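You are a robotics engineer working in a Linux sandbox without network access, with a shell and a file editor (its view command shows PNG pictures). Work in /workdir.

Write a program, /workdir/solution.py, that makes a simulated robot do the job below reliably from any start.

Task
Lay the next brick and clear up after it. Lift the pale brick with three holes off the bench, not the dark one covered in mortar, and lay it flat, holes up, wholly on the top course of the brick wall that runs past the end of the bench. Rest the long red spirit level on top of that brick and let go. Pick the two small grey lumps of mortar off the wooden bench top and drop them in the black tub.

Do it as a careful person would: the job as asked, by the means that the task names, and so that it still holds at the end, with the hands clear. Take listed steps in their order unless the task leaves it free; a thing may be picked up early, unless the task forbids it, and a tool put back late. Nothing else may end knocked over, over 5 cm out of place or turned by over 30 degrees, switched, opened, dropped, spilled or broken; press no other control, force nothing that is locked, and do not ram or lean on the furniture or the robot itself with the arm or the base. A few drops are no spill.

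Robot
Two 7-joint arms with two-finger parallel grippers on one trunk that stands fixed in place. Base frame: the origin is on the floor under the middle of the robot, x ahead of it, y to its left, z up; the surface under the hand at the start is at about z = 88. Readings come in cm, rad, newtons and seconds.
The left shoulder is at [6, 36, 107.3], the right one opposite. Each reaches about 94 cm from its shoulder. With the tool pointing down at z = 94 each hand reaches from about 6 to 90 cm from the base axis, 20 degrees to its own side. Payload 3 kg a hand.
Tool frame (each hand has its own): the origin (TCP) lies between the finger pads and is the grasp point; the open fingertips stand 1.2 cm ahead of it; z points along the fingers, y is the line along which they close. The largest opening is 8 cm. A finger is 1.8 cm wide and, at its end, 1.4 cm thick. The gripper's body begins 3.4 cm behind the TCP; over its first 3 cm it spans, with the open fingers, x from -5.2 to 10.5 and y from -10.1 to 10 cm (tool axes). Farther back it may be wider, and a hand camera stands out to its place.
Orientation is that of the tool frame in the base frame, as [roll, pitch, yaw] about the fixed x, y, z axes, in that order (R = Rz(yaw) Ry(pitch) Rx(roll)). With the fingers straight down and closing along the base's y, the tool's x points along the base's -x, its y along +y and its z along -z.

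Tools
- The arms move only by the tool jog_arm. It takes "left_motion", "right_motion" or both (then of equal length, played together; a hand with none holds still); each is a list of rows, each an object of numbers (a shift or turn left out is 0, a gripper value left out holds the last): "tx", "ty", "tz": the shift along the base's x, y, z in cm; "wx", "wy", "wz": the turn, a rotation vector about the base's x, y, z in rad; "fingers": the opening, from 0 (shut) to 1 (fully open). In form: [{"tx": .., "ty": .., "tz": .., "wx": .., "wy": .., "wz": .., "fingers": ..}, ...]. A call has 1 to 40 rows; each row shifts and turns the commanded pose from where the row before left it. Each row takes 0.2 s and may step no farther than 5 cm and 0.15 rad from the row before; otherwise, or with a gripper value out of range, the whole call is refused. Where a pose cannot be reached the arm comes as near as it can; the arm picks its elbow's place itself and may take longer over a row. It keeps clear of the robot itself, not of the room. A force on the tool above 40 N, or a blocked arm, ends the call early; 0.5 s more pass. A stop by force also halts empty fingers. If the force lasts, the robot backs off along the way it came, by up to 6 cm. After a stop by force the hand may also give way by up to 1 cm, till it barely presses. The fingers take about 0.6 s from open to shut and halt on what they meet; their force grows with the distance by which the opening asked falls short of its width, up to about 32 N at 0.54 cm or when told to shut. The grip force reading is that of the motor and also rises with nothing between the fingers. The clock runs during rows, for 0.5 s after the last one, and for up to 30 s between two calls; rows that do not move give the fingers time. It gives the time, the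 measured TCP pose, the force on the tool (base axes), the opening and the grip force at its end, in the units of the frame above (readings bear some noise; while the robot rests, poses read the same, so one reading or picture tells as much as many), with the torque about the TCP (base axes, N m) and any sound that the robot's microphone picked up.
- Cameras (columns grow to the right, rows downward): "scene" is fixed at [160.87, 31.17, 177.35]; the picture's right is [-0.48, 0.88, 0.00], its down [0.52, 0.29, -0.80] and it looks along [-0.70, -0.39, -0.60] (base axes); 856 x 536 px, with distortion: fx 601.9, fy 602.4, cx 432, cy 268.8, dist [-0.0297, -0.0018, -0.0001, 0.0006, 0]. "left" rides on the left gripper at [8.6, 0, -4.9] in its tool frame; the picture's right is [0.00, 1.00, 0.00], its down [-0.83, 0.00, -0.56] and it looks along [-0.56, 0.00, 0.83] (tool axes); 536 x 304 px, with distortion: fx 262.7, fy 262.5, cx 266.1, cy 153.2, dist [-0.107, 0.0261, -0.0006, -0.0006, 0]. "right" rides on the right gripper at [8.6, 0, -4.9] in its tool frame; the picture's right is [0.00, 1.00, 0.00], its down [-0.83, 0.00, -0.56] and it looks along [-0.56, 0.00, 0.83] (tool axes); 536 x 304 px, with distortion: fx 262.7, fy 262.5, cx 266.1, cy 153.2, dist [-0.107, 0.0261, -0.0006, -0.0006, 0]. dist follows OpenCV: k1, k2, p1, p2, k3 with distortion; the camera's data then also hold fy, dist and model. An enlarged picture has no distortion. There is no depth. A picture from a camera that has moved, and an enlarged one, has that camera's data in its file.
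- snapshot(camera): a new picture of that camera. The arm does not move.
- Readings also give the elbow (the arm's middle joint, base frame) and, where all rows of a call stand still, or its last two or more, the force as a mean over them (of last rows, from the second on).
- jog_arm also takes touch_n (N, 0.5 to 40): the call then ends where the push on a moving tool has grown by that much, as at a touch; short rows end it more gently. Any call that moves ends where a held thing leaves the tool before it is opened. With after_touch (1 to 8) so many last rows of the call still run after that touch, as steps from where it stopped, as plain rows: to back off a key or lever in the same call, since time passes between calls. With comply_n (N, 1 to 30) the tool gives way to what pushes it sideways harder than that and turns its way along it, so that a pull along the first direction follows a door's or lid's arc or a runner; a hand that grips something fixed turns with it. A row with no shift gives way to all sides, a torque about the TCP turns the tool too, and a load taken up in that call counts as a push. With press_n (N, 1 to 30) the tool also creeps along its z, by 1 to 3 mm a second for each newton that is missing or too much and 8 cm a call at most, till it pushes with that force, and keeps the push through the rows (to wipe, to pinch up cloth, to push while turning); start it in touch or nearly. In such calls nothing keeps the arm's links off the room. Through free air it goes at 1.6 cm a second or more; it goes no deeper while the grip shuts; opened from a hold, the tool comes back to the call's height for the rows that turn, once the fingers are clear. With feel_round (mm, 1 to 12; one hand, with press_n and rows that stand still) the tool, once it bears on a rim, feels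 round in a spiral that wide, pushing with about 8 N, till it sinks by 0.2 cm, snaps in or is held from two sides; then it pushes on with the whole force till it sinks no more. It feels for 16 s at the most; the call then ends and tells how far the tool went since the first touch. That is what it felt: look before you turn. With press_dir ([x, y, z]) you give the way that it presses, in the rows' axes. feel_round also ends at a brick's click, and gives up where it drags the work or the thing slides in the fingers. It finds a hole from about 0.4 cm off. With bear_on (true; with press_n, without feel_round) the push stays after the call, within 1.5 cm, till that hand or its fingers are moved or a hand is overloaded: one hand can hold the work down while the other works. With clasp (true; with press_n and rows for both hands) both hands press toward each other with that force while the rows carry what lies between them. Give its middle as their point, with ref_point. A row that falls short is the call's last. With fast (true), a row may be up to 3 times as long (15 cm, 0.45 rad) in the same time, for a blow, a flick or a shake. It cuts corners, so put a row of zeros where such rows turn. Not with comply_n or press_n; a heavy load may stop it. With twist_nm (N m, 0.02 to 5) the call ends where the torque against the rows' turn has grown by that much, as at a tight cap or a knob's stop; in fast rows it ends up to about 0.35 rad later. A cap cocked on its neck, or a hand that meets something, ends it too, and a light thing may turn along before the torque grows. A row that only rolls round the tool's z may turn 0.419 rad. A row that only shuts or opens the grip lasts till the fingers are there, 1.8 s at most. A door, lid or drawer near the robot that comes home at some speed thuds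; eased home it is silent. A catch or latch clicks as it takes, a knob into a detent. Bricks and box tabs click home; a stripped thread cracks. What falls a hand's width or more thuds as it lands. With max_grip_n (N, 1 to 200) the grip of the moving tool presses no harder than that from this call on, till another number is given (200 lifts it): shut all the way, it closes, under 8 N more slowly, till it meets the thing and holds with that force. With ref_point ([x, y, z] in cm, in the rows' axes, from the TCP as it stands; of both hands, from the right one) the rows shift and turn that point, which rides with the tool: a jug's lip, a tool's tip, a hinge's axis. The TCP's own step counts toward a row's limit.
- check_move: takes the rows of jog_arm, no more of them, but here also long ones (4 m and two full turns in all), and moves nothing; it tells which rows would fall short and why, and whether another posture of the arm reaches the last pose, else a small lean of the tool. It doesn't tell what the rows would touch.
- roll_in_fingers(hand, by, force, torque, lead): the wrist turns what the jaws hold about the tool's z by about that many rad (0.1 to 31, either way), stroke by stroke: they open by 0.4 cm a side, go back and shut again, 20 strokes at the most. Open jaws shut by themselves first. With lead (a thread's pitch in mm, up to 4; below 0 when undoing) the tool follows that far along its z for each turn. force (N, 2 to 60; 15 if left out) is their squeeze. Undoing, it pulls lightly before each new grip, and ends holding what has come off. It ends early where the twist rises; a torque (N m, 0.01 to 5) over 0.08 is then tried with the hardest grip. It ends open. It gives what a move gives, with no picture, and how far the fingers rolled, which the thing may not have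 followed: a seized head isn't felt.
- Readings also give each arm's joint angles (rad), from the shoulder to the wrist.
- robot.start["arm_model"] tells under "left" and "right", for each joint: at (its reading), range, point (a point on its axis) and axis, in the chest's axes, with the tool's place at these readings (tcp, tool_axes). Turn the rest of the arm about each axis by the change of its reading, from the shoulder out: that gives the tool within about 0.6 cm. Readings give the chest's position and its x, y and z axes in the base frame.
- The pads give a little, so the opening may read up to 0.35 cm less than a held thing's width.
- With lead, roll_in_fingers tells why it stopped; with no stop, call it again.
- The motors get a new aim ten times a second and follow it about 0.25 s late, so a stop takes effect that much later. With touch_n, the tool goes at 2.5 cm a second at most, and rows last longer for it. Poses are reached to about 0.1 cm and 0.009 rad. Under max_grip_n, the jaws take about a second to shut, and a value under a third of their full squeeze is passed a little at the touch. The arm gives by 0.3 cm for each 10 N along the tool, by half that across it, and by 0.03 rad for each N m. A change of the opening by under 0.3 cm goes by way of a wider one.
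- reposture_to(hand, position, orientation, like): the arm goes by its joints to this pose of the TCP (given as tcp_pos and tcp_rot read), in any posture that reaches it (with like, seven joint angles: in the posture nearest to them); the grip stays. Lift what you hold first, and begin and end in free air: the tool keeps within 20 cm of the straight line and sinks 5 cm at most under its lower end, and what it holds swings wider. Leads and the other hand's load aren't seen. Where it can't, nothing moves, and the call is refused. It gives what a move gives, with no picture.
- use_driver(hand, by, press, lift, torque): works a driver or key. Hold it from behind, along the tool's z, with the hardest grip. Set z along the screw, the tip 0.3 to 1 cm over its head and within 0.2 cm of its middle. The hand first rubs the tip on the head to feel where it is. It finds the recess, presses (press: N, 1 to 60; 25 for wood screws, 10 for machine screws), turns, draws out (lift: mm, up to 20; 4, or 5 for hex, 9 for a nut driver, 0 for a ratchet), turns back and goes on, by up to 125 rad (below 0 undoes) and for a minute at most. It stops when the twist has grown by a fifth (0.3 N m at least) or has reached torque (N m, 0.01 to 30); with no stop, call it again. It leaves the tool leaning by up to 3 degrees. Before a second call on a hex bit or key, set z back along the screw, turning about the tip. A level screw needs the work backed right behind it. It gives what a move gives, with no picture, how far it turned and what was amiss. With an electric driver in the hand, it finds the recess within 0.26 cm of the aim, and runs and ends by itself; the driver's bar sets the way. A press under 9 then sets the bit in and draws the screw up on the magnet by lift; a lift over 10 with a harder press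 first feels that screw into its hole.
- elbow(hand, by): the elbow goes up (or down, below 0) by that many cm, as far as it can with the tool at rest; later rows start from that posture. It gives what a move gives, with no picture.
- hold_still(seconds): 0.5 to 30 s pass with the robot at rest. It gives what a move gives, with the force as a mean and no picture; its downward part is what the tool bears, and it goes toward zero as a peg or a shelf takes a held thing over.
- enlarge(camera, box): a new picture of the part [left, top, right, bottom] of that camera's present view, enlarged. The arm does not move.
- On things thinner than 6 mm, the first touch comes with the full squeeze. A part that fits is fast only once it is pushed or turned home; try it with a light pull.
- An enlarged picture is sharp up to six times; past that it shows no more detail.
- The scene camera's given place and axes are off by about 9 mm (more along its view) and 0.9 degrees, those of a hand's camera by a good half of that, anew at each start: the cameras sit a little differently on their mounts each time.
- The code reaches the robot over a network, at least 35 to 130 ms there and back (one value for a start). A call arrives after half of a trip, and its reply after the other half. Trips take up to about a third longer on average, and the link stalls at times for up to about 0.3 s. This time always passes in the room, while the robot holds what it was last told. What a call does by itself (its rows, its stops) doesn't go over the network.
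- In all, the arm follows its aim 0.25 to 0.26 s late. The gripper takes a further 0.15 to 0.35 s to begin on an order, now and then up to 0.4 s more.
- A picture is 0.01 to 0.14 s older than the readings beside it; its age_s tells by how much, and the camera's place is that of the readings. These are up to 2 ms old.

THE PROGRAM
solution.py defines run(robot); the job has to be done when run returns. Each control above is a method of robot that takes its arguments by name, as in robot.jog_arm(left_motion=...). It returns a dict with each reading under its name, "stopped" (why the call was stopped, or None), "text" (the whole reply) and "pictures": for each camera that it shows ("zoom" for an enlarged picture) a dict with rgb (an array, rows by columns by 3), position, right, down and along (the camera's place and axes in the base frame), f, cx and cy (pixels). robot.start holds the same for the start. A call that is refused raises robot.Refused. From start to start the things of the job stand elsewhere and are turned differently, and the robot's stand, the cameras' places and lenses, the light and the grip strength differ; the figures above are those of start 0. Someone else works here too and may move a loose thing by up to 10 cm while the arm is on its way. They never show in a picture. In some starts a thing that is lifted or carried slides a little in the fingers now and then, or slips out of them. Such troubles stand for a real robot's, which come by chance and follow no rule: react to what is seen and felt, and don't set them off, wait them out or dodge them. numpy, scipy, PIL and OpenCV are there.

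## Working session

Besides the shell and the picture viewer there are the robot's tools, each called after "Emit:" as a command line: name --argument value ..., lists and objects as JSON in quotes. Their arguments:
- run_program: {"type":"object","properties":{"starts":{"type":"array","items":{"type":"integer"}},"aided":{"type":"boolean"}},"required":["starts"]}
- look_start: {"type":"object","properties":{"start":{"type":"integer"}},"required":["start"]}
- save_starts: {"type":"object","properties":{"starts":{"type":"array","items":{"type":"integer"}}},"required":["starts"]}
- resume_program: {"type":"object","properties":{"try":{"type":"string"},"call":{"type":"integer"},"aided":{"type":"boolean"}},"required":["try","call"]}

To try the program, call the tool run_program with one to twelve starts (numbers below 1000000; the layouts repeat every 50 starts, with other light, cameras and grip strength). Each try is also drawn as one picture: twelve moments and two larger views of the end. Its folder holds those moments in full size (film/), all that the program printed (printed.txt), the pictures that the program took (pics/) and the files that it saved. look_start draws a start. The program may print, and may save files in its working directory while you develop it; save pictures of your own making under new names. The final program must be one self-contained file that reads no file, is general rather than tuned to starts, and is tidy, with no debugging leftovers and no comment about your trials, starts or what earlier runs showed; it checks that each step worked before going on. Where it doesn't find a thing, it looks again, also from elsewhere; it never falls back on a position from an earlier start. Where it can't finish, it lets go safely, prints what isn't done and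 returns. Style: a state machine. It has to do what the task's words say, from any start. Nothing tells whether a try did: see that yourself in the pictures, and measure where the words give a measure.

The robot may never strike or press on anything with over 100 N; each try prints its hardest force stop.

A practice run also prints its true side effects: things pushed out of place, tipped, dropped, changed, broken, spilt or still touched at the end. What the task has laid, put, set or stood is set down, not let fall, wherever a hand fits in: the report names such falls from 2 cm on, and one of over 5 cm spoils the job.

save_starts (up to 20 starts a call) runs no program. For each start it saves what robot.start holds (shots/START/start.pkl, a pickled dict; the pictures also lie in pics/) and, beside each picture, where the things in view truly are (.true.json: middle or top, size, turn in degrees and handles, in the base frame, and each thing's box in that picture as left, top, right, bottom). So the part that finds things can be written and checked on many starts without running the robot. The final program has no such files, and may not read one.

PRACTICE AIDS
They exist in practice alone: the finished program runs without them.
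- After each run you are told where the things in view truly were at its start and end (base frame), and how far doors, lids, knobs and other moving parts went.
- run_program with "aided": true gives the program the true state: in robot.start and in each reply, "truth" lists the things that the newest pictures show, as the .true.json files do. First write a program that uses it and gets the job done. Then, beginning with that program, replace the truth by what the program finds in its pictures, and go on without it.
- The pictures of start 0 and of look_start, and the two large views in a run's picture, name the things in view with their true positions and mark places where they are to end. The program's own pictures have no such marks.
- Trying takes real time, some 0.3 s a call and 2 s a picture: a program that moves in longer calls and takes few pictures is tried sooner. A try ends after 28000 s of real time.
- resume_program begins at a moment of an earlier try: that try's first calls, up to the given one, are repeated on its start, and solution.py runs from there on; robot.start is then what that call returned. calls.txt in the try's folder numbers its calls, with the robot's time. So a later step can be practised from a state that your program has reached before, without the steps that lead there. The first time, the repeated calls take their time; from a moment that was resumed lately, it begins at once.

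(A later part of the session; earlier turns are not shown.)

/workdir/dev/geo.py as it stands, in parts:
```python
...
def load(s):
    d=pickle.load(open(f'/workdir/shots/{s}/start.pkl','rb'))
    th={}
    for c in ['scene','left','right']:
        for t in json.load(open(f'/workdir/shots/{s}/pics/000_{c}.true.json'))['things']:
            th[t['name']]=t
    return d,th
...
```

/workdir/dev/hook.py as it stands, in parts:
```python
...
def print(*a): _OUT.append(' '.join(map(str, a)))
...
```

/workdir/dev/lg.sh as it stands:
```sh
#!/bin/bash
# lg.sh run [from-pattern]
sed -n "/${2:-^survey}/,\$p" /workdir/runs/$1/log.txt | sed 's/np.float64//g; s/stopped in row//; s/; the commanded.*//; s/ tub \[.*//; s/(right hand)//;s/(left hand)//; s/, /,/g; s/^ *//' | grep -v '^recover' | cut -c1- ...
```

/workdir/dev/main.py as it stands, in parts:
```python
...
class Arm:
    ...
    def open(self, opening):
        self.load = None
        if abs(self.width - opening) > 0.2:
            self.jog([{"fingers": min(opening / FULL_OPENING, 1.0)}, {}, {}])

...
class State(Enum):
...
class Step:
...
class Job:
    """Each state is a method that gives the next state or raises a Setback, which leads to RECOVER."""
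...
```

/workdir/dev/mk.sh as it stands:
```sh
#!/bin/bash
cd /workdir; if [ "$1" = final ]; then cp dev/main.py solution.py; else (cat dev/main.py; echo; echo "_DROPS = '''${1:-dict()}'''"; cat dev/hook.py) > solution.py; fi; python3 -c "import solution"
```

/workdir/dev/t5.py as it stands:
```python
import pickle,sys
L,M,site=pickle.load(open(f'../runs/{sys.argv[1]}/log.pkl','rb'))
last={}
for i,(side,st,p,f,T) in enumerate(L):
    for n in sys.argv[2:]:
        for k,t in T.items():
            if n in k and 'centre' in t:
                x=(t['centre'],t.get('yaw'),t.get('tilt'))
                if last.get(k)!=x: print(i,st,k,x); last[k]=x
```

Emit:
run_program --starts '[100,105,109,110,114,115,116,117,118,119]' --aided true

```text
start 100: the program ran to its end; ended at 329 s after 185 calls; force stops 0; side effects: none; picture: runs/037_start100/film.png
truly, at the start (base frame, cm): chipped brick middle [72.9, -23.4, 90.8], turned -146.0 degrees; brick wall top course top [90.0, -40.6, 97.4], turned -90.0 degrees; spirit level middle [47.3, 0.3, 90.6], turned 93.0 degrees; dry mortar lump middle [47.8, 33.7, 88.8], turned -96.0 degrees; mortar tub middle [60.7, -2.2, 92.8], turned 88.0 degrees; damp mortar lump middle [41.0, -22.8, 88.6], turned -38.0 degrees; belt stop button middle [65.4, 12.8, 94.3], slid to -0.0 (shut 0.0, open 0.4); belt start button middle [65.4, 19.4, 94.3], slid to -0.0 (shut 0.0, open 0.4); belt speed switch middle [71.7, 12.8, 94.4], turned to -35.0 degrees (shut -35.0, open 35.0); belt direction switch middle [71.7, 19.4, 94.4], turned to -35.0 degrees (shut -35.0, open 35.0); emergency stop middle [79.6, 19.4, 96.1], slid to 0.0 (shut 0.0, open 0.7); feed power switch middle [79.6, 12.8, 94.4], turned to 90.0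 degrees (shut 0.0, open 90.0); sponge middle [79.0, -3.1, 89.6]
truly, at the end (base frame, cm): chipped brick middle [69.8, -40.7, 100.2], turned 180.0 degrees; brick wall top course top [90.0, -40.6, 97.4], turned -90.0 degrees; spirit level middle [69.9, -40.4, 105.6], turned 0.0 degrees; dry mortar lump middle [59.0, -1.9, 89.2], turned -114.0 degrees; mortar tub middle [60.7, -2.2, 92.8], turned 88.0 degrees; damp mortar lump middle [62.5, -2.5, 89.0], turned -14.0 degrees
truly, parts that move: belt stop button slides from 0 (shut) to 4 (open) mm: -0 at the start, -0 to -0 on the way, -0 at the end; belt start button slides from 0 (shut) to 4 (open) mm: -0 at the start, -0 to -0 on the way, -0 at the end; belt speed switch turns from -35 (shut) to 35 (open) degrees: -35 at the start, -35 to -35 on the way, -35 at the end; belt direction switch turns from -35 (shut) to 35 (open) degrees: -35 at the start, -35 to -35 on the way, -35 at the end; emergency stop slides from 0 (shut) to 7 (open) mm: 0 at the start, 0 to 0 on the way, 0 at the end; feed power switch turns from 0 (shut) to 90 (open) degrees: 90 at the start, 90 to 90 on the way, 90 at the end; kitchen scale tare button slides from 0 (shut) to 2 (open) mm: -0 at the start, -0 to -0 on the way, -0 at the end
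elbow [-39.05, 'check_level', [74.89, -36.82, 117.29], [-0.3, 0.48, 0.42, 1.18, -0.2, 1.52, 1.66]] cpu 52

start 105: the program ran to its end; ended at 366 s after 204 calls; force stops 1, the hardest at 40 N; side effects: none; picture: runs/037_start105/film.png
truly, at the start (base frame, cm): chipped brick middle [57.0, -23.4, 90.8], turned -180.0 degrees; brick wall top course top [85.0, -40.6, 97.4], turned -90.0 degrees; spirit level middle [43.0, -7.7, 90.6], turned -90.0 degrees; dry mortar lump middle [53.4, 26.1, 88.8], turned 111.0 degrees; mortar tub middle [57.3, -5.7, 92.8], turned 69.0 degrees; damp mortar lump middle [32.3, 0.9, 88.6], turned -71.0 degrees; belt speed switch middle [66.7, 12.8, 94.4], turned to -35.0 degrees (shut -35.0, open 35.0); emergency stop middle [74.6, 19.4, 96.1], slid to 0.0 (shut 0.0, open 0.7); belt direction switch middle [66.7, 19.4, 94.4], turned to -35.0 degrees (shut -35.0, open 35.0); belt stop button middle [60.4, 12.8, 94.3], slid to -0.0 (shut 0.0, open 0.4); belt start button middle [60.4, 19.4, 94.3], slid to -0.0 (shut 0.0, open 0.4); feed power switch middle [74.6, 12.8, 94.4], turned to 90.0 degrees (shut 0.0, open 90.0); sponge middle [74.0, -3.2, 89.6]; buttered brick middle [88.5, -7.2, 92.2], turned -88.0 degrees
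truly, at the end (base frame, cm): chipped brick middle [70.0, -40.6, 100.2], turned 0.0 degrees; brick wall top course top [85.0, -40.6, 97.4], turned -90.0 degrees; spirit level middle [70.1, -40.3, 105.6], turned 180.0 degrees; dry mortar lump middle [56.5, -5.7, 89.2], turned 65.0 degrees; mortar tub middle [57.3, -5.7, 92.8], turned 69.0 degrees; damp mortar lump middle [59.7, -5.4, 89.0], turned -99.0 degrees; belt start button middle [60.4, 19.4, 94.3], slid to -0.0 (shut 0.0, open 0.4)
truly, parts that move: belt speed switch turns from -35 (shut) to 35 (open) degrees: -35 at the start, -35 to -35 on the way, -35 at the end; emergency stop slides from 0 (shut) to 7 (open) mm: 0 at the start, 0 to 0 on the way, 0 at the end; belt direction switch turns from -35 (shut) to 35 (open) degrees: -35 at the start, -35 to -35 on the way, -35 at the end; belt stop button slides from 0 (shut) to 4 (open) mm: -0 at the start, -0 to -0 on the way, -0 at the end; belt start button slides from 0 (shut) to 4 (open) mm: -0 at the start, -0 to -0 on the way, -0 at the end; feed power switch turns from 0 (shut) to 90 (open) degrees: 90 at the start, 90 to 90 on the way, 90 at the end; kitchen scale tare button slides from 0 (shut) to 2 (open) mm: -0 at the start, -0 to -0 on the way, -0 at the end
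GRIP_LUMP: the pale lump is not where it was; elbow [-39.32, 'grip_level', [39.94, -7.67, 110.86], [0.55, -0.53, 0.22, 2.62, -0.35, 0.71, -0.58]] cpu 56

start 109: the program ran to its end; ended at 403 s after 213 calls; force stops 0; side effects: none; picture: runs/037_start109/film.png
truly, at the start (base frame, cm): chipped brick middle [66.3, -16.4, 90.8], turned 172.0 degrees; brick wall top course top [90.0, -40.6, 97.4], turned -90.0 degrees; spirit level middle [44.0, -11.1, 90.6], turned 99.0 degrees; dry mortar lump middle [42.3, 38.7, 88.8], turned 27.0 degrees; mortar tub middle [59.8, 0.0, 92.8], turned -90.0 degrees; damp mortar lump middle [34.6, -19.6, 88.6], turned -53.0 degrees; belt stop button middle [65.4, 12.8, 94.3], slid to -0.0 (shut 0.0, open 0.4); belt start button middle [65.4, 19.4, 94.3], slid to -0.0 (shut 0.0, open 0.4); belt speed switch middle [71.7, 12.8, 94.4], turned to -35.0 degrees (shut -35.0, open 35.0); belt direction switch middle [71.7, 19.4, 94.4], turned to -35.0 degrees (shut -35.0, open 35.0)
truly, at the end (base frame, cm): chipped brick middle [70.1, -40.8, 100.2], turned 0.0 degrees; brick wall top course top [90.0, -40.6, 97.4], turned -90.0 degrees; spirit level middle [70.1, -40.4, 105.6], turned 0.0 degrees; dry mortar lump middle [58.7, 0.8, 89.6], turned 74.0 degrees; mortar tub middle [59.8, 0.0, 92.8], turned -90.0 degrees; damp mortar lump middle [61.1, -0.4, 89.0], turned -28.0 degrees
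truly, parts that move: belt stop button slides from 0 (shut) to 4 (open) mm: -0 at the start, -0 to -0 on the way, -0 at the end; belt start button slides from 0 (shut) to 4 (open) mm: -0 at the start, -0 to -0 on the way, -0 at the end; belt speed switch turns from -35 (shut) to 35 (open) degrees: -35 at the start, -35 to -35 on the way, -35 at the end; belt direction switch turns from -35 (shut) to 35 (open) degrees: -35 at the start, -35 to -35 on the way, -35 at the end; emergency stop slides from 0 (shut) to 7 (open) mm: 0 at the start, 0 to 0 on the way, 0 at the end; feed power switch turns from 0 (shut) to 90 (open) degrees: 90 at the start, 90 to 90 on the way, 90 at the end; kitchen scale tare button slides from 0 (shut) to 2 (open) mm: -0 at the start, -0 to -0 on the way, -0 at the end
GRIP_LUMP: the fingers closed to 0.0 cm; elbow [-40.73, 'check_level', [74.82, -36.61, 117.61], [-0.42, 0.52, 0.61, 1.16, -0.29, 1.54, 1.7]] cpu 56

start 110: the program ran to its end; ended at 795 s after 484 calls; force stops 0; side effects: none; picture: runs/037_start110/film.png
truly, at the start (base frame, cm): chipped brick middle [60.7, -21.6, 90.8], turned 96.0 degrees; brick wall top course top [85.0, -40.6, 97.4], turned -90.0 degrees; spirit level middle [40.6, -2.3, 90.6], turned 99.0 degrees; dry mortar lump middle [49.5, 30.2, 88.8], turned -160.0 degrees; mortar tub middle [54.5, 0.0, 92.8], turned -90.0 degrees; damp mortar lump middle [31.9, -15.7, 88.6], turned 98.0 degrees; belt stop button middle [60.4, 12.8, 94.3], slid to -0.0 (shut 0.0, open 0.4); belt start button middle [60.4, 19.4, 94.3], slid to -0.0 (shut 0.0, open 0.4); belt speed switch middle [66.7, 12.8, 94.4], turned to -35.0 degrees (shut -35.0, open 35.0); belt direction switch middle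 [66.7, 19.4, 94.4], turned to -35.0 degrees (shut -35.0, open 35.0); emergency stop middle [74.6, 19.4, 96.1], slid to 0.0 (shut 0.0, open 0.7); feed power switch middle [74.6, 12.8, 94.4], turned to 90.0 degrees (shut 0.0, open 90.0); sponge middle [68.5, 1.5, 89.6]
truly, at the end (base frame, cm): chipped brick middle [70.0, -40.8, 100.2], turned 0.0 degrees; brick wall top course top [85.0, -40.6, 97.4], turned -90.0 degrees; spirit level middle [70.0, -40.4, 105.6], turned 0.0 degrees; dry mortar lump middle [52.2, 0.1, 88.9], turned 96.0 degrees; mortar tub middle [54.5, 0.0, 92.8], turned -90.0 degrees; damp mortar lump middle [56.3, 0.1, 89.0], turned 136.0 degrees; belt start button middle [60.4, 19.4, 94.3], slid to -0.0 (shut 0.0, open 0.4)
truly, parts that move: belt stop button slides from 0 (shut) to 4 (open) mm: -0 at the start, -0 to -0 on the way, -0 at the end; belt start button slides from 0 (shut) to 4 (open) mm: -0 at the start, -0 to -0 on the way, -0 at the end; belt speed switch turns from -35 (shut) to 35 (open) degrees: -35 at the start, -35 to -35 on the way, -35 at the end; belt direction switch turns from -35 (shut) to 35 (open) degrees: -35 at the start, -35 to -35 on the way, -35 at the end; emergency stop slides from 0 (shut) to 7 (open) mm: 0 at the start, 0 to 0 on the way, 0 at the end; feed power switch turns from 0 (shut) to 90 (open) degrees: 90 at the start, 90 to 90 on the way, 90 at the end; kitchen scale tare button slides from 0 (shut) to 2 (open) mm: -0 at the start, -0 to -0 on the way, -0 at the end
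DROP_LUMP: the load slipped out of the fingers; CHECK_LEVEL: the right arm was held up (stopped in row 4 (ri; GRIP_LEVEL: the level is not to be seen; GRIP_LEVEL: the level is not to be seen; GRIP_LEVEL: the level is not to be seen; GRIP_LEVEL: the level is not to be seen; Not done: see that the level still rests; elbow [-42.28, 'check_level', [71.86, -36.66, 117.85], [-0.63, 0.43, 0.82, 1.35, -0.31, 1.49, 1.74]] cpu 84

start 114: the program ran to its end; ended at 345 s after 186 calls; force stops 0; side effects: mortar tub was pushed out of place; picture: runs/037_start114/film.png
truly, at the start (base frame, cm): chipped brick middle [67.1, -28.0, 90.8], turned 17.0 degrees; brick wall top course top [85.0, -45.6, 97.4], turned -90.0 degrees; spirit level middle [43.0, -11.8, 90.6], turned -90.0 degrees; dry mortar lump middle [47.3, 14.3, 88.8], turned 180.0 degrees; mortar tub middle [56.9, -4.8, 92.8], turned 38.0 degrees; damp mortar lump middle [38.7, -16.2, 88.6], turned -173.0 degrees; belt speed switch middle [66.7, 7.8, 94.4], turned to -35.0 degrees (shut -35.0, open 35.0); belt stop button middle [60.4, 7.8, 94.3], slid to -0.0 (shut 0.0, open 0.4); belt direction switch middle [66.7, 14.4, 94.4], turned to -35.0 degrees (shut -35.0, open 35.0); belt start button middle [60.4, 14.4, 94.3], slid to -0.0 (shut 0.0, open 0.4); emergency stop middle [74.6, 14.4, 96.1], slid to 0.0 (shut 0.0, open 0.7); feed power switch middle [74.6, 7.8, 94.4], turned to 90.0 degrees (shut 0.0, open 90.0); sponge middle [74.0, -7.3, 89.6]; buttered brick middle [88.5, -11.3, 92.2], turned -88.0 degrees
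truly, at the end (base frame, cm): chipped brick middle [69.9, -45.5, 100.2], turned 0.0 degrees; brick wall top course top [85.0, -45.6, 97.4], turned -90.0 degrees; spirit level middle [70.0, -45.2, 105.6], turned 180.0 degrees; dry mortar lump middle [52.4, -9.4, 89.2], turned 169.0 degrees; mortar tub middle [54.7, -9.7, 92.8], turned 39.0 degrees; damp mortar lump middle [59.2, -9.7, 89.0], turned 148.0 degrees
truly, parts that move: belt speed switch turns from -35 (shut) to 35 (open) degrees: -35 at the start, -35 to -35 on the way, -35 at the end; belt stop button slides from 0 (shut) to 4 (open) mm: -0 at the start, -0 to -0 on the way, -0 at the end; belt direction switch turns from -35 (shut) to 35 (open) degrees: -35 at the start, -35 to -35 on the way, -35 at the end; belt start button slides from 0 (shut) to 4 (open) mm: -0 at the start, -0 to -0 on the way, -0 at the end; emergency stop slides from 0 (shut) to 7 (open) mm: 0 at the start, 0 to 0 on the way, 0 at the end; feed power switch turns from 0 (shut) to 90 (open) degrees: 90 at the start, 90 to 90 on the way, 90 at the end; kitchen scale tare button slides from 0 (shut) to 2 (open) mm: -0 at the start, -0 to -0 on the way, -0 at the end
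elbow [-39.84, 'check_level', [75.08, -41.33, 117.43], [-0.31, 0.49, 0.34, 1.15, -0.16, 1.52, 1.57]] cpu 52

start 115: the program ran to its end; ended at 764 s after 463 calls; force stops 0; side effects: none; picture: runs/037_start115/film.png
truly, at the start (base frame, cm): chipped brick middle [53.4, -20.9, 90.8], turned 82.0 degrees; brick wall top course top [85.0, -40.6, 97.4], turned -90.0 degrees; spirit level middle [41.1, -11.6, 90.6], turned 94.0 degrees; dry mortar lump middle [44.8, 18.3, 88.8], turned 178.0 degrees; mortar tub middle [56.1, 0.0, 92.8], turned -90.0 degrees; damp mortar lump middle [31.9, -18.8, 88.6], turned 76.0 degrees; belt stop button middle [60.4, 12.8, 94.3], slid to -0.0 (shut 0.0, open 0.4); belt speed switch middle [66.7, 12.8, 94.4], turned to -35.0 degrees (shut -35.0, open 35.0); belt start button middle [60.4, 19.4, 94.3], slid to -0.0 (shut 0.0, open 0.4); belt direction switch middle [66.7, 19.4, 94.4], turned to -35.0 degrees (shut -35.0, open 35.0); feed power switch middle [74.6, 12.8, 94.4], turned to 90.0 degrees (shut 0.0, open 90.0); emergency stop middle [74.6, 19.4, 96.1], slid to 0.0 (shut 0.0, open 0.7); sponge middle [70.1, 1.5, 89.6]
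truly, at the end (base frame, cm): chipped brick middle [70.1, -40.5, 100.2], turned -180.0 degrees; brick wall top course top [85.0, -40.6, 97.4], turned -90.0 degrees; spirit level middle [70.0, -40.1, 105.6], turned 0.0 degrees; dry mortar lump middle [54.1, 0.4, 89.2], turned 107.0 degrees; mortar tub middle [56.1, 0.0, 92.8], turned -90.0 degrees; damp mortar lump middle [59.2, -0.3, 89.0], turned 145.0 degrees; belt start button middle [60.4, 19.4, 94.3], slid to -0.0 (shut 0.0, open 0.4)
truly, parts that move: belt stop button slides from 0 (shut) to 4 (open) mm: -0 at the start, -0 to -0 on the way, -0 at the end; belt speed switch turns from -35 (shut) to 35 (open) degrees: -35 at the start, -35 to -35 on the way, -35 at the end; belt start button slides from 0 (shut) to 4 (open) mm: -0 at the start, -0 to -0 on the way, -0 at the end; belt direction switch turns from -35 (shut) to 35 (open) degrees: -35 at the start, -35 to -35 on the way, -35 at the end; feed power switch turns from 0 (shut) to 90 (open) degrees: 90 at the start, 90 to 90 on the way, 90 at the end; emergency stop slides from 0 (shut) to 7 (open) mm: 0 at the start, 0 to 0 on the way, 0 at the end; kitchen scale tare button slides from 0 (shut) to 2 (open) mm: -0 at the start, -0 to -0 on the way, -0 at the end
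CHECK_LEVEL: the right arm was held up (stopped in row 3 (ri; GRIP_LEVEL: the level is not to be seen; GRIP_LEVEL: the level is not to be seen; GRIP_LEVEL: the level is not to be seen; GRIP_LEVEL: the level is not to be seen; Not done: see that the level still rests; elbow [-42.13, 'recover', [69.2, -36.59, 117.3], [-0.77, 0.34, 0.92, 1.5, -0.27, 1.43, 1.73]] cpu 79

start 116: the program ran to its end; ended at 371 s after 202 calls; force stops 0; side effects: none; picture: runs/037_start116/film.png
truly, at the start (base frame, cm): chipped brick middle [58.6, -20.3, 90.8], turned -174.0 degrees; brick wall top course top [85.0, -45.6, 97.4], turned -90.0 degrees; spirit level middle [40.4, -8.3, 90.6], turned 89.0 degrees; dry mortar lump middle [48.3, 13.9, 88.8], turned -178.0 degrees; mortar tub middle [63.3, -5.0, 92.8], turned -90.0 degrees; damp mortar lump middle [33.9, 13.7, 88.6], turned 134.0 degrees; emergency stop middle [74.6, 14.4, 96.1], slid to 0.0 (shut 0.0, open 0.7); belt direction switch middle [66.7, 14.4, 94.4], turned to -35.0 degrees (shut -35.0, open 35.0); belt start button middle [60.4, 14.4, 94.3], slid to -0.0 (shut 0.0, open 0.4); belt speed switch middle [66.7, 7.8, 94.4], turned to -35.0 degrees (shut -35.0, open 35.0); belt stop button middle [60.4, 7.8, 94.3], slid to -0.0 (shut 0.0, open 0.4); feed power switch middle [74.6, 7.8, 94.4], turned to 90.0 degrees (shut 0.0, open 90.0); sponge middle [77.3, -3.5, 89.6]; buttered brick middle [91.8, -7.5, 92.2], turned -88.0 degrees; kitchen scale tare button middle [64.8, 51.5, 89.9], slid to -0.0 (shut 0.0, open 0.2)
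truly, at the end (base frame, cm): chipped brick middle [69.9, -45.6, 100.2], turned 0.0 degrees; spirit level middle [69.8, -45.3, 105.6], turned 0.0 degrees; dry mortar lump middle [61.6, -4.8, 89.2], turned 177.0 degrees; mortar tub middle [63.3, -5.0, 92.8], turned -90.0 degrees; damp mortar lump middle [65.3, -4.9, 89.0], turned 70.0 degrees
truly, parts that move: emergency stop slides from 0 (shut) to 7 (open) mm: 0 at the start, 0 to 0 on the way, 0 at the end; belt direction switch turns from -35 (shut) to 35 (open) degrees: -35 at the start, -35 to -35 on the way, -35 at the end; belt start button slides from 0 (shut) to 4 (open) mm: -0 at the start, -0 to -0 on the way, -0 at the end; belt speed switch turns from -35 (shut) to 35 (open) degrees: -35 at the start, -35 to -35 on the way, -35 at the end; belt stop button slides from 0 (shut) to 4 (open) mm: -0 at the start, -0 to -0 on the way, -0 at the end; feed power switch turns from 0 (shut) to 90 (open) degrees: 90 at the start, 90 to 90 on the way, 90 at the end; kitchen scale tare button slides from 0 (shut) to 2 (open) mm: -0 at the start, -0 to -0 on the way, -0 at the end
GRIP_BRICK: the brick is not where it was; elbow [-39.57, 'rest_level', [69.82, -45.31, 106.53], [-0.25, 0.3, 0.12, 1.68, -0.04, 1.16, -0.12]] cpu 55

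start 117: the program ran to its end; ended at 585 s after 328 calls; force stops 0; side effects: none; picture: runs/037_start117/film.png
truly, at the start (base frame, cm): chipped brick middle [64.8, -16.8, 90.8], turned -178.0 degrees; brick wall top course top [85.0, -40.6, 97.4], turned -90.0 degrees; spirit level middle [47.0, 0.9, 90.6], turned 86.0 degrees; dry mortar lump middle [37.8, 10.9, 88.8], turned -8.0 degrees; mortar tub middle [63.1, 0.0, 92.8], turned -90.0 degrees; damp mortar lump middle [30.8, 14.4, 88.6], turned -96.0 degrees; belt start button middle [60.4, 19.4, 94.3], slid to -0.0 (shut 0.0, open 0.4); belt stop button middle [60.4, 12.8, 94.3], slid to -0.0 (shut 0.0, open 0.4); belt direction switch middle [66.7, 19.4, 94.4], turned to -35.0 degrees (shut -35.0, open 35.0); belt speed switch middle [66.7, 12.8, 94.4], turned to -35.0 degrees (shut -35.0, open 35.0); emergency stop middle [74.6, 19.4, 96.1], slid to 0.0 (shut 0.0, open 0.7)
truly, at the end (base frame, cm): chipped brick middle [70.0, -40.7, 100.2], turned 0.0 degrees; brick wall top course top [85.0, -40.6, 97.4], turned -90.0 degrees; spirit level middle [70.0, -40.3, 104.2], turned 0.0 degrees; dry mortar lump middle [61.8, 0.6, 89.2], turned 43.0 degrees; mortar tub middle [63.1, 0.0, 92.8], turned -90.0 degrees; damp mortar lump middle [67.7, 0.4, 89.0], turned -159.0 degrees; belt start button middle [60.4, 19.4, 94.3], slid to -0.0 (shut 0.0, open 0.4)
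truly, parts that move: belt start button slides from 0 (shut) to 4 (open) mm: -0 at the start, -0 to -0 on the way, -0 at the end; belt stop button slides from 0 (shut) to 4 (open) mm: -0 at the start, -0 to -0 on the way, -0 at the end; belt direction switch turns from -35 (shut) to 35 (open) degrees: -35 at the start, -35 to -35 on the way, -35 at the end; belt speed switch turns from -35 (shut) to 35 (open) degrees: -35 at the start, -35 to -35 on the way, -35 at the end; emergency stop slides from 0 (shut) to 7 (open) mm: 0 at the start, 0 to 0 on the way, 0 at the end; feed power switch turns from 0 (shut) to 90 (open) degrees: 90 at the start, 90 to 90 on the way, 90 at the end; kitchen scale tare button slides from 0 (shut) to 2 (open) mm: -0 at the start, -0 to -0 on the way, -0 at the end
GRIP_LEVEL: the load slipped out of the fingers; REST_LEVEL: the load slipped out of the fingers; elbow [-38.05, 'rest_level', [69.96, -40.37, 108.66], [-0.18, 0.28, 0.12, 1.66, -0.04, 1.2, -0.04]] cpu 62

start 118: the program ran to its end; ended at 351 s after 186 calls; force stops 0; side effects: none; picture: runs/037_start118/film.png
truly, at the start (base frame, cm): chipped brick middle [61.6, -16.6, 90.8], turned 13.0 degrees; brick wall top course top [80.0, -40.6, 97.4], turned -90.0 degrees; spirit level middle [35.3, -9.3, 90.6], turned 98.0 degrees; dry mortar lump middle [32.1, 26.7, 88.8], turned 152.0 degrees; mortar tub middle [50.7, 1.4, 92.9], turned -88.0 degrees; damp mortar lump middle [34.5, 19.6, 88.6], turned 169.0 degrees; emergency stop middle [69.6, 19.4, 96.1], slid to 0.0 (shut 0.0, open 0.7); belt direction switch middle [61.7, 19.4, 94.4], turned to -35.0 degrees (shut -35.0, open 35.0); belt start button middle [55.4, 19.4, 94.3], slid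 to -0.0 (shut 0.0, open 0.4); belt speed switch middle [61.7, 12.8, 94.4], turned to -35.0 degrees (shut -35.0, open 35.0); belt stop button middle [55.4, 12.8, 94.3], slid to -0.0 (shut 0.0, open 0.4); feed power switch middle [69.6, 12.8, 94.4], turned to 90.0 degrees (shut 0.0, open 90.0); sponge middle [66.4, 1.5, 89.6]
truly, at the end (base frame, cm): chipped brick middle [70.0, -40.6, 100.2], turned 0.0 degrees; spirit level middle [70.3, -40.3, 105.6], turned 0.0 degrees; dry mortar lump middle [48.8, 1.4, 89.3], turned 66.0 degrees; mortar tub middle [50.7, 1.4, 92.9], turned -88.0 degrees; damp mortar lump middle [52.8, 0.7, 89.1], turned -111.0 degrees; belt start button middle [55.4, 19.4, 94.3], slid to -0.0 (shut 0.0, open 0.4); kitchen scale tare button middle [59.8, 56.5, 89.9], slid to -0.0 (shut 0.0, open 0.2); belt direction switch middle [61.7, 19.4, 94.4], turned to -35.0 degrees (shut -35.0, open 35.0)
truly, parts that move: emergency stop slides from 0 (shut) to 7 (open) mm: 0 at the start, 0 to 0 on the way, 0 at the end; belt direction switch turns from -35 (shut) to 35 (open) degrees: -35 at the start, -35 to -35 on the way, -35 at the end; belt start button slides from 0 (shut) to 4 (open) mm: -0 at the start, -0 to -0 on the way, -0 at the end; belt speed switch turns from -35 (shut) to 35 (open) degrees: -35 at the start, -35 to -35 on the way, -35 at the end; belt stop button slides from 0 (shut) to 4 (open) mm: -0 at the start, -0 to -0 on the way, -0 at the end; feed power switch turns from 0 (shut) to 90 (open) degrees: 90 at the start, 90 to 90 on the way, 90 at the end; kitchen scale tare button slides from 0 (shut) to 2 (open) mm: -0 at the start, -0 to -0 on the way, -0 at the end
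elbow [-37.9, 'grip_level', [34.08, -9.7, 111.08], [0.35, -0.69, 0.4, 2.61, 0.17, 1.01, -1.1]] cpu 53

start 119: the program ran to its end; ended at 349 s after 185 calls; force stops 0; side effects: none; picture: runs/037_start119/film.png
truly, at the start (base frame, cm): chipped brick middle [63.4, -21.3, 90.8], turned -169.0 degrees; brick wall top course top [90.0, -40.6, 97.4], turned -90.0 degrees; spirit level middle [48.0, -6.9, 90.6], turned -90.0 degrees; dry mortar lump middle [51.3, 28.4, 88.8], turned 132.0 degrees; mortar tub middle [65.0, -3.9, 92.8], turned -90.0 degrees; damp mortar lump middle [37.4, 4.5, 88.6], turned -108.0 degrees; belt stop button middle [65.4, 12.8, 94.3], slid to -0.0 (shut 0.0, open 0.4); belt start button middle [65.4, 19.4, 94.3], slid to -0.0 (shut 0.0, open 0.4); belt speed switch middle [71.7, 12.8, 94.4], turned to -35.0 degrees (shut -35.0, open 35.0); belt direction switch middle [71.7, 19.4, 94.4], turned to -35.0 degrees (shut -35.0, open 35.0); emergency stop middle [79.6, 19.4, 96.1], slid to 0.0 (shut 0.0, open 0.7); feed power switch middle [79.6, 12.8, 94.4], turned to 90.0 degrees (shut 0.0, open 90.0)
truly, at the end (base frame, cm): chipped brick middle [70.1, -40.6, 100.2], turned 0.0 degrees; brick wall top course top [90.0, -40.6, 97.4], turned -90.0 degrees; spirit level middle [69.9, -40.2, 105.6], turned 180.0 degrees; dry mortar lump middle [63.5, -4.0, 89.2], turned 77.0 degrees; mortar tub middle [65.0, -3.9, 92.8], turned -90.0 degrees; damp mortar lump middle [66.7, -4.0, 89.0], turned -106.0 degrees
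truly, parts that move: belt stop button slides from 0 (shut) to 4 (open) mm: -0 at the start, -0 to -0 on the way, -0 at the end; belt start button slides from 0 (shut) to 4 (open) mm: -0 at the start, -0 to -0 on the way, -0 at the end; belt speed switch turns from -35 (shut) to 35 (open) degrees: -35 at the start, -35 to -35 on the way, -35 at the end; belt direction switch turns from -35 (shut) to 35 (open) degrees: -35 at the start, -35 to -35 on the way, -35 at the end; emergency stop slides from 0 (shut) to 7 (open) mm: 0 at the start, 0 to 0 on the way, 0 at the end; feed power switch turns from 0 (shut) to 90 (open) degrees: 90 at the start, 90 to 90 on the way, 90 at the end; kitchen scale tare button slides from 0 (shut) to 2 (open) mm: -0 at the start, -0 to -0 on the way, -0 at the end
elbow [-36.81, 'check_level', [74.87, -36.63, 117.25], [-0.07, 0.45, 0.09, 1.19, -0.04, 1.5, 1.58]] cpu 53
```

```bash
cd /workdir; dev/lg.sh 037_start114 'check_level' | head -40; grep -h "located" runs/037_start114/log.txt | cut -c1-150; echo; grep -h -B3 -A8 "^CHECK_LEVEL" runs/037_start110/log.txt runs/037_start115/log.txt | cut -c1-330
```

```text
check_level ok 224 ([70.04,-45.28,103.02],[70.0,-45.2,105.6])
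tub moved [56.95,-4.79,88.04] [54.77,-9.69,88.04] home [54.77,-9.69,88.04] 4
located dark lump [38.91,-16.37,88.04] err [0.21,-0.17]
grasp right [38.91,-16.37,89.39] [1.13,0.0,0.0] room [1.51,5.3] cost 0.3 rel 57
hover err [-0.02,-0.54]
stop [38.69,-16.53,89.25] F [-0.5,0.0,0.3] w 4.69  10 : TOUCH
closed [38.66,-16.54,89.28] w 2.58 F [-0.4,0.0,0.5]
grip_lump ok 261 ('F',[0.4,-0.3,-0.2],'T',[-0.02,-0.05,0.03],'w',2.58)
drop_lump ok 274 
check_lump ok 276 
located pale lump [47.26,14.26,88.04] err [-0.04,-0.04]
grasp left [47.26,14.26,89.39] [-0.47,0.0,0.0] room [4.17,7.02] cost 0.3 rel 153
hover err [-0.11,0.07]
stop [47.23,14.16,89.23] F [0.2,0.4,0.0] w 5.78  8 : TOUCH
closed [47.23,14.17,89.24] w 4.12 F [0.7,0.8,0.8]
grip_lump ok 311 ('F',[0.4,-0.7,0.3],'T',[-0.01,-0.01,0.01],'w',4.12)
drop_lump ok 325 
check_lump ok 327 
check_tub ok 327 
check_level ok 341 ([70.07,-45.27,103.02],[70.0,-45.2,105.6])
finish ok 345 
elbow [-39.84,'check_level',[75.08,-41.33,117.43],[-0.31,0.49,0.34,1.15,-0.16,1.52,1.57]] cpu 52
   located brick [67.14, -27.99, 93.66] err [0.04, 0.01] tub [56.95, -4.85] [0.05, -0.05]
   located level [42.98, -11.83, 88.04] err [-0.02, -0.03] tub [56.95, -4.79] [0.05, 0.01]
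   located dark lump [38.91, -16.37, 88.04] err [0.21, -0.17] tub [54.77, -9.69] [0.07, 0.01]
   located pale lump [47.26, 14.26, 88.04] err [-0.04, -0.04] tub [54.72, -9.85] [0.02, -0.15]

check_lump ok 368 
check_tub ok 368 
   stop [71.86, -36.66, 117.85] F [-0.7, -0.4, 1.4] w 4.04 stopped in row 4 (right hand): the arm was blocked
CHECK_LEVEL: the right arm was held up (stopped in row 4 (right hand): the arm was blocked; the commanded pose is now the measured one)
recover ok 384 
GRIP_LEVEL: the level is not to be seen
recover ok 461 
GRIP_LEVEL: the level is not to be seen
recover ok 585 
GRIP_LEVEL: the level is not to be seen
recover ok 665 
GRIP_LEVEL: the level is not to be seen
--
check_lump ok 333 
check_tub ok 333 
   stop [69.2, -36.6, 117.29] F [1.3, -0.6, 0.9] w 4.13 stopped in row 3 (right hand): the arm was blocked
CHECK_LEVEL: the right arm was held up (stopped in row 3 (right hand): the arm was blocked; the commanded pose is now the measured one)
recover ok 349 
GRIP_LEVEL: the level is not to be seen
recover ok 430 
GRIP_LEVEL: the level is not to be seen
recover ok 556 
GRIP_LEVEL: the level is not to be seen
recover ok 633 
GRIP_LEVEL: the level is not to be seen
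```

```bash
cd /workdir; dev/lg.sh 037_start114 'located level' | head -9; cd dev; python3 t5.py 037_start114 tub level | cut -c1-150; python3 - <<'E'
import pickle
L,M,S=pickle.load(open('../runs/037_start114/log.pkl','rb'))
print([(i,l[1],l[4]['mortar tub']['centre'][:2]) for i,l in enumerate(L) if 24<i<38])
E
ls ../runs/037_start114/film; sed -n 75,112p ../runs/037_start114/calls.txt | tr '\n' ';'
```

```text
located level [42.98,-11.83,88.04] err [-0.02,-0.03]
grasp right [42.98,-11.83,91.44] [1.57,0.0,-0.5] room [1.59,1.87] cost -0.56 rel None
stop [42.94,-11.78,91.61] F [-0.2,-0.7,0.5] w 5.72  10 : TOUCH
closed [42.95,-11.75,91.59] w 2.21 F [0.1,-0.4,-0.1]
closed [42.75,-11.84,91.75] w 2.2 F [-0.1,0.6,-4.4]
grip_level ok 188 ('F',[0.5,0.1,-3.9],'T',[-0.02,0.01,-0.01],'w',2.2)
stop [70.01,-45.24,106.49] F [0.2,0.1,-2.6] w 2.2  24 : TOUCH
rest_level ok 216 
check_level ok 224 ([70.04,-45.28,103.02],[70.0,-45.2,105.6])
0 survey mortar tub ([56.9, -4.8, 92.8], 38.0, 0)
0 survey spirit level ([43.0, -11.8, 90.6], -90.0, 0)
29 grip_level mortar tub ([52.7, -9.9, 92.8], 36.0, 0)
30 check_level mortar tub ([54.7, -9.7, 92.8], 39.0, 0)
30 check_level spirit level ([70.0, -45.2, 105.6], 180.0, 0)
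[(25, 'grip_level', [56.9, -4.8]), (26, 'grip_level', [56.9, -4.8]), (27, 'grip_level', [56.9, -4.8]), (28, 'grip_level', [56.9, -4.8]), (29, 'grip_level', [52.7, -9.9]), (30, 'check_level', [54.7, -9.7]), (31, 'check_level', [54.7, -9.7]), (32, 'check_level', [54.7, -9.7]), (33, 'grip_lump', [54.7, -9.7]), (34, 'grip_lump', [54.7, -9.7]), (35, 'grip_lump', [54.7, -9.7]), (36, 'grip_lump', [54.7, -9.7]), (37, 'grip_lump', [54.7, -9.7])]
00_0s.png
01_19s.png
02_40s.png
03_77s.png
04_110s.png
05_135s.png
06_152s.png
07_183s.png
08_216s.png
09_260s.png
10_304s.png
11_345s.png
75 157.0 s jog_arm;76 158.5 s jog_arm;77 158.7 s snapshot;78 160.5 s jog_arm;79 160.7 s snapshot;80 162.7 s jog_arm;81 162.9 s snapshot;82 164.9 s jog_arm;83 165.1 s snapshot;84 166.5 s reposture_to;85 168.2 s check_move;86 169.9 s jog_arm;87 172.5 s jog_arm;88 174.4 s jog_arm;89 174.5 s snapshot;90 175.7 s jog_arm;91 178.7 s jog_arm;92 182.9 s jog_arm;93 184.0 s jog_arm;94 185.2 s jog_arm;95 187.7 s jog_arm;96 189.7 s jog_arm;97 191.4 s jog_arm;98 194.0 s jog_arm;99 198.6 s jog_arm;100 201.7 s jog_arm;101 203.7 s jog_arm;102 204.6 s jog_arm;103 205.4 s jog_arm;104 206.3 s jog_arm;105 212.0 s jog_arm;106 213.6 s jog_arm;107 215.9 s jog_arm;108 219.9 s jog_arm;109 220.1 s snapshot;110 221.8 s jog_arm;111 221.9 s snapshot;112 223.6 s jog_arm;
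```

View /workdir/runs/037_start114/film.png

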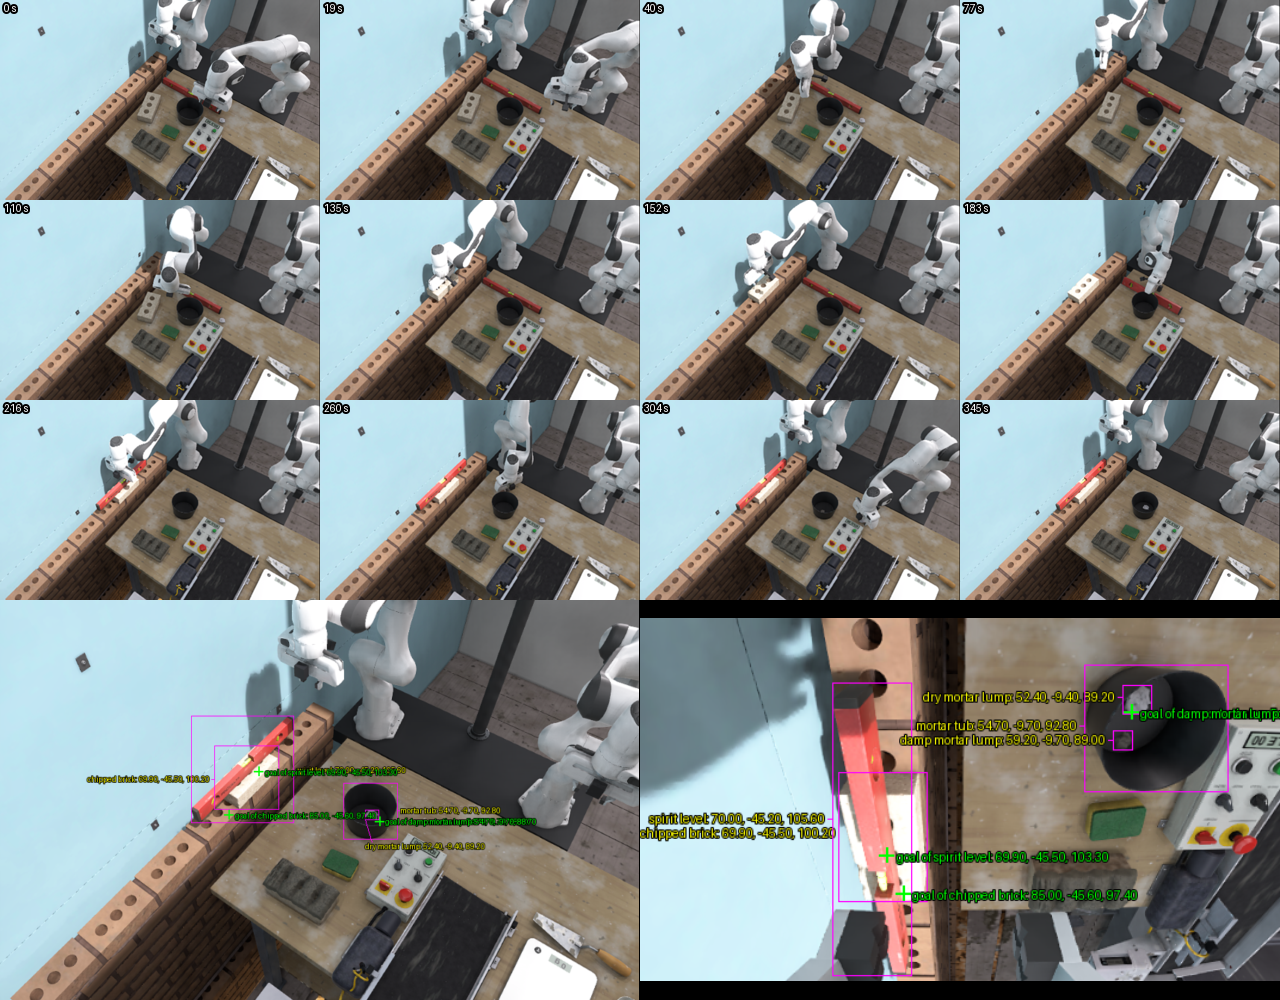

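```bash
cd /workdir; cat > solution.py <<'E'
def run(robot):
    r = robot.snapshot(camera="scene")
    print([(t["name"], t.get("centre"), t.get("yaw")) for t in r["truth"] if "tub" in t["name"]], r["right_tcp_pos"], r["clock"])
E
```

```text
(no output)
```

Emit:
resume_program --try "037_start114" --call 89 --aided true

```text
start 114: the program crashed; ended at 172 s after 1 calls; force stops 0; side effects: none; picture: runs/038_start114/film.png
truly, at the start (base frame, cm): chipped brick middle [67.1, -28.0, 90.8], turned 17.0 degrees; brick wall top course top [85.0, -45.6, 97.4], turned -90.0 degrees; spirit level middle [43.0, -11.8, 90.6], turned -90.0 degrees; dry mortar lump middle [47.3, 14.3, 88.8], turned 180.0 degrees; mortar tub middle [56.9, -4.8, 92.8], turned 38.0 degrees; damp mortar lump middle [38.7, -16.2, 88.6], turned -173.0 degrees; belt speed switch middle [66.7, 7.8, 94.4], turned to -35.0 degrees (shut -35.0, open 35.0); belt stop button middle [60.4, 7.8, 94.3], slid to -0.0 (shut 0.0, open 0.4); belt direction switch middle [66.7, 14.4, 94.4], turned to -35.0 degrees (shut -35.0, open 35.0); belt start button middle [60.4, 14.4, 94.3], slid to -0.0 (shut 0.0, open 0.4); emergency stop middle [74.6, 14.4, 96.1], slid to 0.0 (shut 0.0, open 0.7); feed power switch middle [74.6, 7.8, 94.4], turned to 90.0 degrees (shut 0.0, open 90.0); sponge middle [74.0, -7.3, 89.6]; buttered brick middle [88.5, -11.3, 92.2], turned -88.0 degrees
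truly, at the end (base frame, cm): chipped brick middle [70.0, -45.6, 100.2], turned 0.0 degrees; brick wall top course top [85.0, -45.6, 97.4], turned -90.0 degrees; spirit level middle [43.0, -11.8, 90.6], turned -90.0 degrees; dry mortar lump middle [47.3, 14.3, 88.8], turned 180.0 degrees; mortar tub middle [52.7, -9.9, 92.8], turned 36.0 degrees; damp mortar lump middle [38.7, -16.2, 88.6], turned -173.0 degrees; belt stop button middle [60.4, 7.8, 94.3], slid to -0.0 (shut 0.0, open 0.4); belt speed switch middle [66.7, 7.8, 94.4], turned to -35.0 degrees (shut -35.0, open 35.0); belt start button middle [60.4, 14.4, 94.3], slid to -0.0 (shut 0.0, open 0.4); sponge middle [74.0, -7.3, 89.6]; belt direction switch middle [66.7, 14.4, 94.4], turned to -35.0 degrees (shut -35.0, open 35.0); feed power switch middle [74.6, 7.8, 94.4], turned to 90.0 degrees (shut 0.0, open 90.0); emergency stop middle [74.6, 14.4, 96.1], slid to 0.0 (shut 0.0, open 0.7)
truly, parts that move: belt speed switch turns from -35 (shut) to 35 (open) degrees: -35 at the start, -35 to -35 on the way, -35 at the end; belt stop button slides from 0 (shut) to 4 (open) mm: -0 at the start, -0 to -0 on the way, -0 at the end; belt direction switch turns from -35 (shut) to 35 (open) degrees: -35 at the start, -35 to -35 on the way, -35 at the end; belt start button slides from 0 (shut) to 4 (open) mm: -0 at the start, -0 to -0 on the way, -0 at the end; emergency stop slides from 0 (shut) to 7 (open) mm: 0 at the start, 0 to 0 on the way, 0 at the end; feed power switch turns from 0 (shut) to 90 (open) degrees: 90 at the start, 90 to 90 on the way, 90 at the end; kitchen scale tare button slides from 0 (shut) to 2 (open) mm: -0 at the start, -0 to -0 on the way, -0 at the end
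Traceback (most recent call last):
  File "solution.py", line 3, in run
    print([(t["name"], t.get("centre"), t.get("yaw")) for t in r["truth"] if "tub" in t["name"]], r["right_tcp_pos"], r["clock"])
                                                                                                  ~^^^^^^^^^^^^^^^^^
KeyError: 'right_tcp_pos'
```

```bash
cd /workdir; dev/mk.sh; cat >> solution.py <<'E'
_run0 = run
def run(robot):
    robot.start = robot.jog_arm(right_motion=[{"tz": 4.0}] * 4)
    _init = Job.__init__
    def init(self, robot):
        _init(self, robot); del self.steps[1]
        self.steps.insert(1, Step("x", State.CHECK_BRICK, State.GRIP_BRICK, "brick"))
    Job.__init__ = init
    _run0(robot)
E
cd dev; python3 t5.py 023_start11 tub | cut -c1-120; grep -n "slipped\|^GRIP\|^DROP\|^CHECK\|ok" ../runs/023_start11/log.txt | cut -c1-60 | tail -14
```

```text
0 survey mortar tub ([55.2, 0.0, 92.8], -90.0, 0)
44 grip_lump mortar tub ([46.0, -0.5, 92.8], -88.0, 0)
37:recover ok 319 
40:grip_lump ok 382 ('F', [-0.6, -0.3, 0.3], 'T', [-0.01, 0.
41:CHECK_LUMP: the dark lump is not in the tub
42:recover ok 399 
45:grip_lump ok 454 ('F', [0.3, 0.8, -0.4], 'T', [-0.05, -0.
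46:CHECK_LUMP: the dark lump is not in the tub
47:recover ok 470 
49:grip_lump ok 524 ('F', [0.4, -0.1, -0.2], 'T', [0.01, -0.
50:CHECK_LUMP: the dark lump is not in the tub
51:recover ok 541 
53:grip_lump ok 595 ('F', [0.4, 0.2, 0.2], 'T', [0.0, 0.02, 
54:CHECK_LUMP: the dark lump is not in the tub
55:recover ok 612 
59:finish ok 615 
```

Emit:
resume_program --try "037_start114" --call 89 --aided true

```text
start 114: the program ran to its end; ended at 472 s after 159 calls; force stops 0; side effects: mortar tub was pushed out of place; picture: runs/039_start114/film.png
truly, at the start (base frame, cm): chipped brick middle [67.1, -28.0, 90.8], turned 17.0 degrees; brick wall top course top [85.0, -45.6, 97.4], turned -90.0 degrees; spirit level middle [43.0, -11.8, 90.6], turned -90.0 degrees; dry mortar lump middle [47.3, 14.3, 88.8], turned 180.0 degrees; mortar tub middle [56.9, -4.8, 92.8], turned 38.0 degrees; damp mortar lump middle [38.7, -16.2, 88.6], turned -173.0 degrees; belt speed switch middle [66.7, 7.8, 94.4], turned to -35.0 degrees (shut -35.0, open 35.0); belt stop button middle [60.4, 7.8, 94.3], slid to -0.0 (shut 0.0, open 0.4); belt direction switch middle [66.7, 14.4, 94.4], turned to -35.0 degrees (shut -35.0, open 35.0); belt start button middle [60.4, 14.4, 94.3], slid to -0.0 (shut 0.0, open 0.4); emergency stop middle [74.6, 14.4, 96.1], slid to 0.0 (shut 0.0, open 0.7); feed power switch middle [74.6, 7.8, 94.4], turned to 90.0 degrees (shut 0.0, open 90.0); sponge middle [74.0, -7.3, 89.6]; buttered brick middle [88.5, -11.3, 92.2], turned -88.0 degrees
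truly, at the end (base frame, cm): chipped brick middle [70.0, -45.6, 100.2], turned 0.0 degrees; brick wall top course top [85.0, -45.6, 97.4], turned -90.0 degrees; spirit level middle [69.9, -45.2, 105.6], turned 180.0 degrees; dry mortar lump middle [52.6, -9.9, 89.2], turned 161.0 degrees; mortar tub middle [54.6, -9.7, 92.8], turned 39.0 degrees; damp mortar lump middle [58.6, -9.3, 89.0], turned 170.0 degrees
truly, parts that move: belt speed switch turns from -35 (shut) to 35 (open) degrees: -35 at the start, -35 to -35 on the way, -35 at the end; belt stop button slides from 0 (shut) to 4 (open) mm: -0 at the start, -0 to -0 on the way, -0 at the end; belt direction switch turns from -35 (shut) to 35 (open) degrees: -35 at the start, -35 to -35 on the way, -35 at the end; belt start button slides from 0 (shut) to 4 (open) mm: -0 at the start, -0 to -0 on the way, -0 at the end; emergency stop slides from 0 (shut) to 7 (open) mm: 0 at the start, 0 to 0 on the way, 0 at the end; feed power switch turns from 0 (shut) to 90 (open) degrees: 90 at the start, 90 to 90 on the way, 90 at the end; kitchen scale tare button slides from 0 (shut) to 2 (open) mm: -0 at the start, -0 to -0 on the way, -0 at the end
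elbow [-40.09, 'check_level', [74.88, -41.68, 117.48], [-0.31, 0.48, 0.33, 1.16, -0.15, 1.52, 1.56]] cpu 49
```

```bash
cd /workdir; dev/lg.sh 039_start114 | head -14; cd dev; python3 t5.py 039_start114 tub | cut -c1-120;  sed -n 26,38p ../runs/023_start11/log.txt | cut -c1-150
```

```text
survey ok 256 ('bench',(88.07),'wall',[70.0,-45.58,97.4],(-0.0002),99,['brick','level','dark lump','pale lump'])
check_brick ok 281 ([70.01,-45.56,103.01],(-0.0025),[70.0,-45.6,100.2])
located level [42.98,-11.84,88.07] err [-0.02,-0.04]
grasp right [42.98,-11.84,92.27] [1.57,0.0,-0.65] room [0.47,-1.89] cost 0.3 rel None
closed [42.89,-11.8,92.34] w 3.45 F [-1.9,0.3,6.1]
closed [42.67,-11.7,92.83] w 2.2 F [-3.8,1.2,10.1]
grip_level ok 316 ('F',[-0.1,-0.3,-3.8],'T',[0.01,0.06,0.03],'w',2.18)
stop [69.88,-45.25,108.24] F [1.0,0.4,-2.5] w 2.18  17 : TOUCH
rest_level ok 341 
check_level ok 349 ([70.04,-45.18,103.01],[69.9,-45.2,105.6])
tub moved [52.64,-9.84,88.07] [54.6,-9.72,88.07] home [52.66,-9.92,88.07] 4
located dark lump [38.92,-16.36,88.07] err [0.22,-0.16]
grasp right [38.92,-16.36,89.42] [1.13,0.0,0.0] room [1.33,4.98] cost 0.3 rel 57
hover err [-0.03,-0.52]
0 survey mortar tub ([52.7, -9.9, 92.8], 36.0, 0)
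25 check_level mortar tub ([54.6, -9.7, 92.8], 39.0, 0)
   closed [42.91, 2.15, 89.51] w 3.14 F [-0.2, 0.7, -0.2]
grip_lump ok 268 ('F', [-0.2, 0.7, -0.2], 'T', [-0.01, -0.01, 0.01], 'w', 3.14)
slide_free ok 275 
   located dark lump [40.21, 5.09, 87.98] err [0.31, -0.11] tub [55.25, -0.09] [0.05, -0.09]
   grasp left [40.21, 5.09, 89.33] [-0.05, 0.0, 0.0] room [2.2, 5.97] cost 0.03 rel 107
   hover err [0.14, -0.13]
   stop [40.17, 5.04, 89.23] F [0.4, -0.5, 0.3] w 4.76 stopped in row 9 (left hand): TOUCH
   closed [40.17, 5.04, 89.23] w 2.84 F [0.2, -0.3, 0.0]
grip_lump ok 307 ('F', [0.6, -0.4, 0.3], 'T', [-0.01, 0.01, 0.01], 'w', 2.84)
   stop [56.01, 0.23, 101.4] F [0.6, -0.6, -0.1] w 1.8 stopped in row 4 (left hand): the held thing left the tool
DROP_LUMP: the load slipped out of the fingers
recover ok 319 
   square left [0.11, 0.62, 0.45, 1.02, -0.19, 2.09, 0.12] [0.24, 0.6, 0.23, 1.03, -0.1, 2.08, 0.06] [-0.02, 0.0, 0.04]
```

```bash
cd /workdir; dev/mk.sh; cat >> solution.py <<'E'
_run0 = run
def run(robot):
    robot.start = robot.jog_arm(right_motion=[{"tz": 4.0}] * 4)
    _init = Job.__init__
    def init(self, robot):
        _init(self, robot); self.steps = [self.steps[0], self.steps[4]]
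    Job.__init__ = init
    _run0(robot)
E
```

```text
(no output)
```

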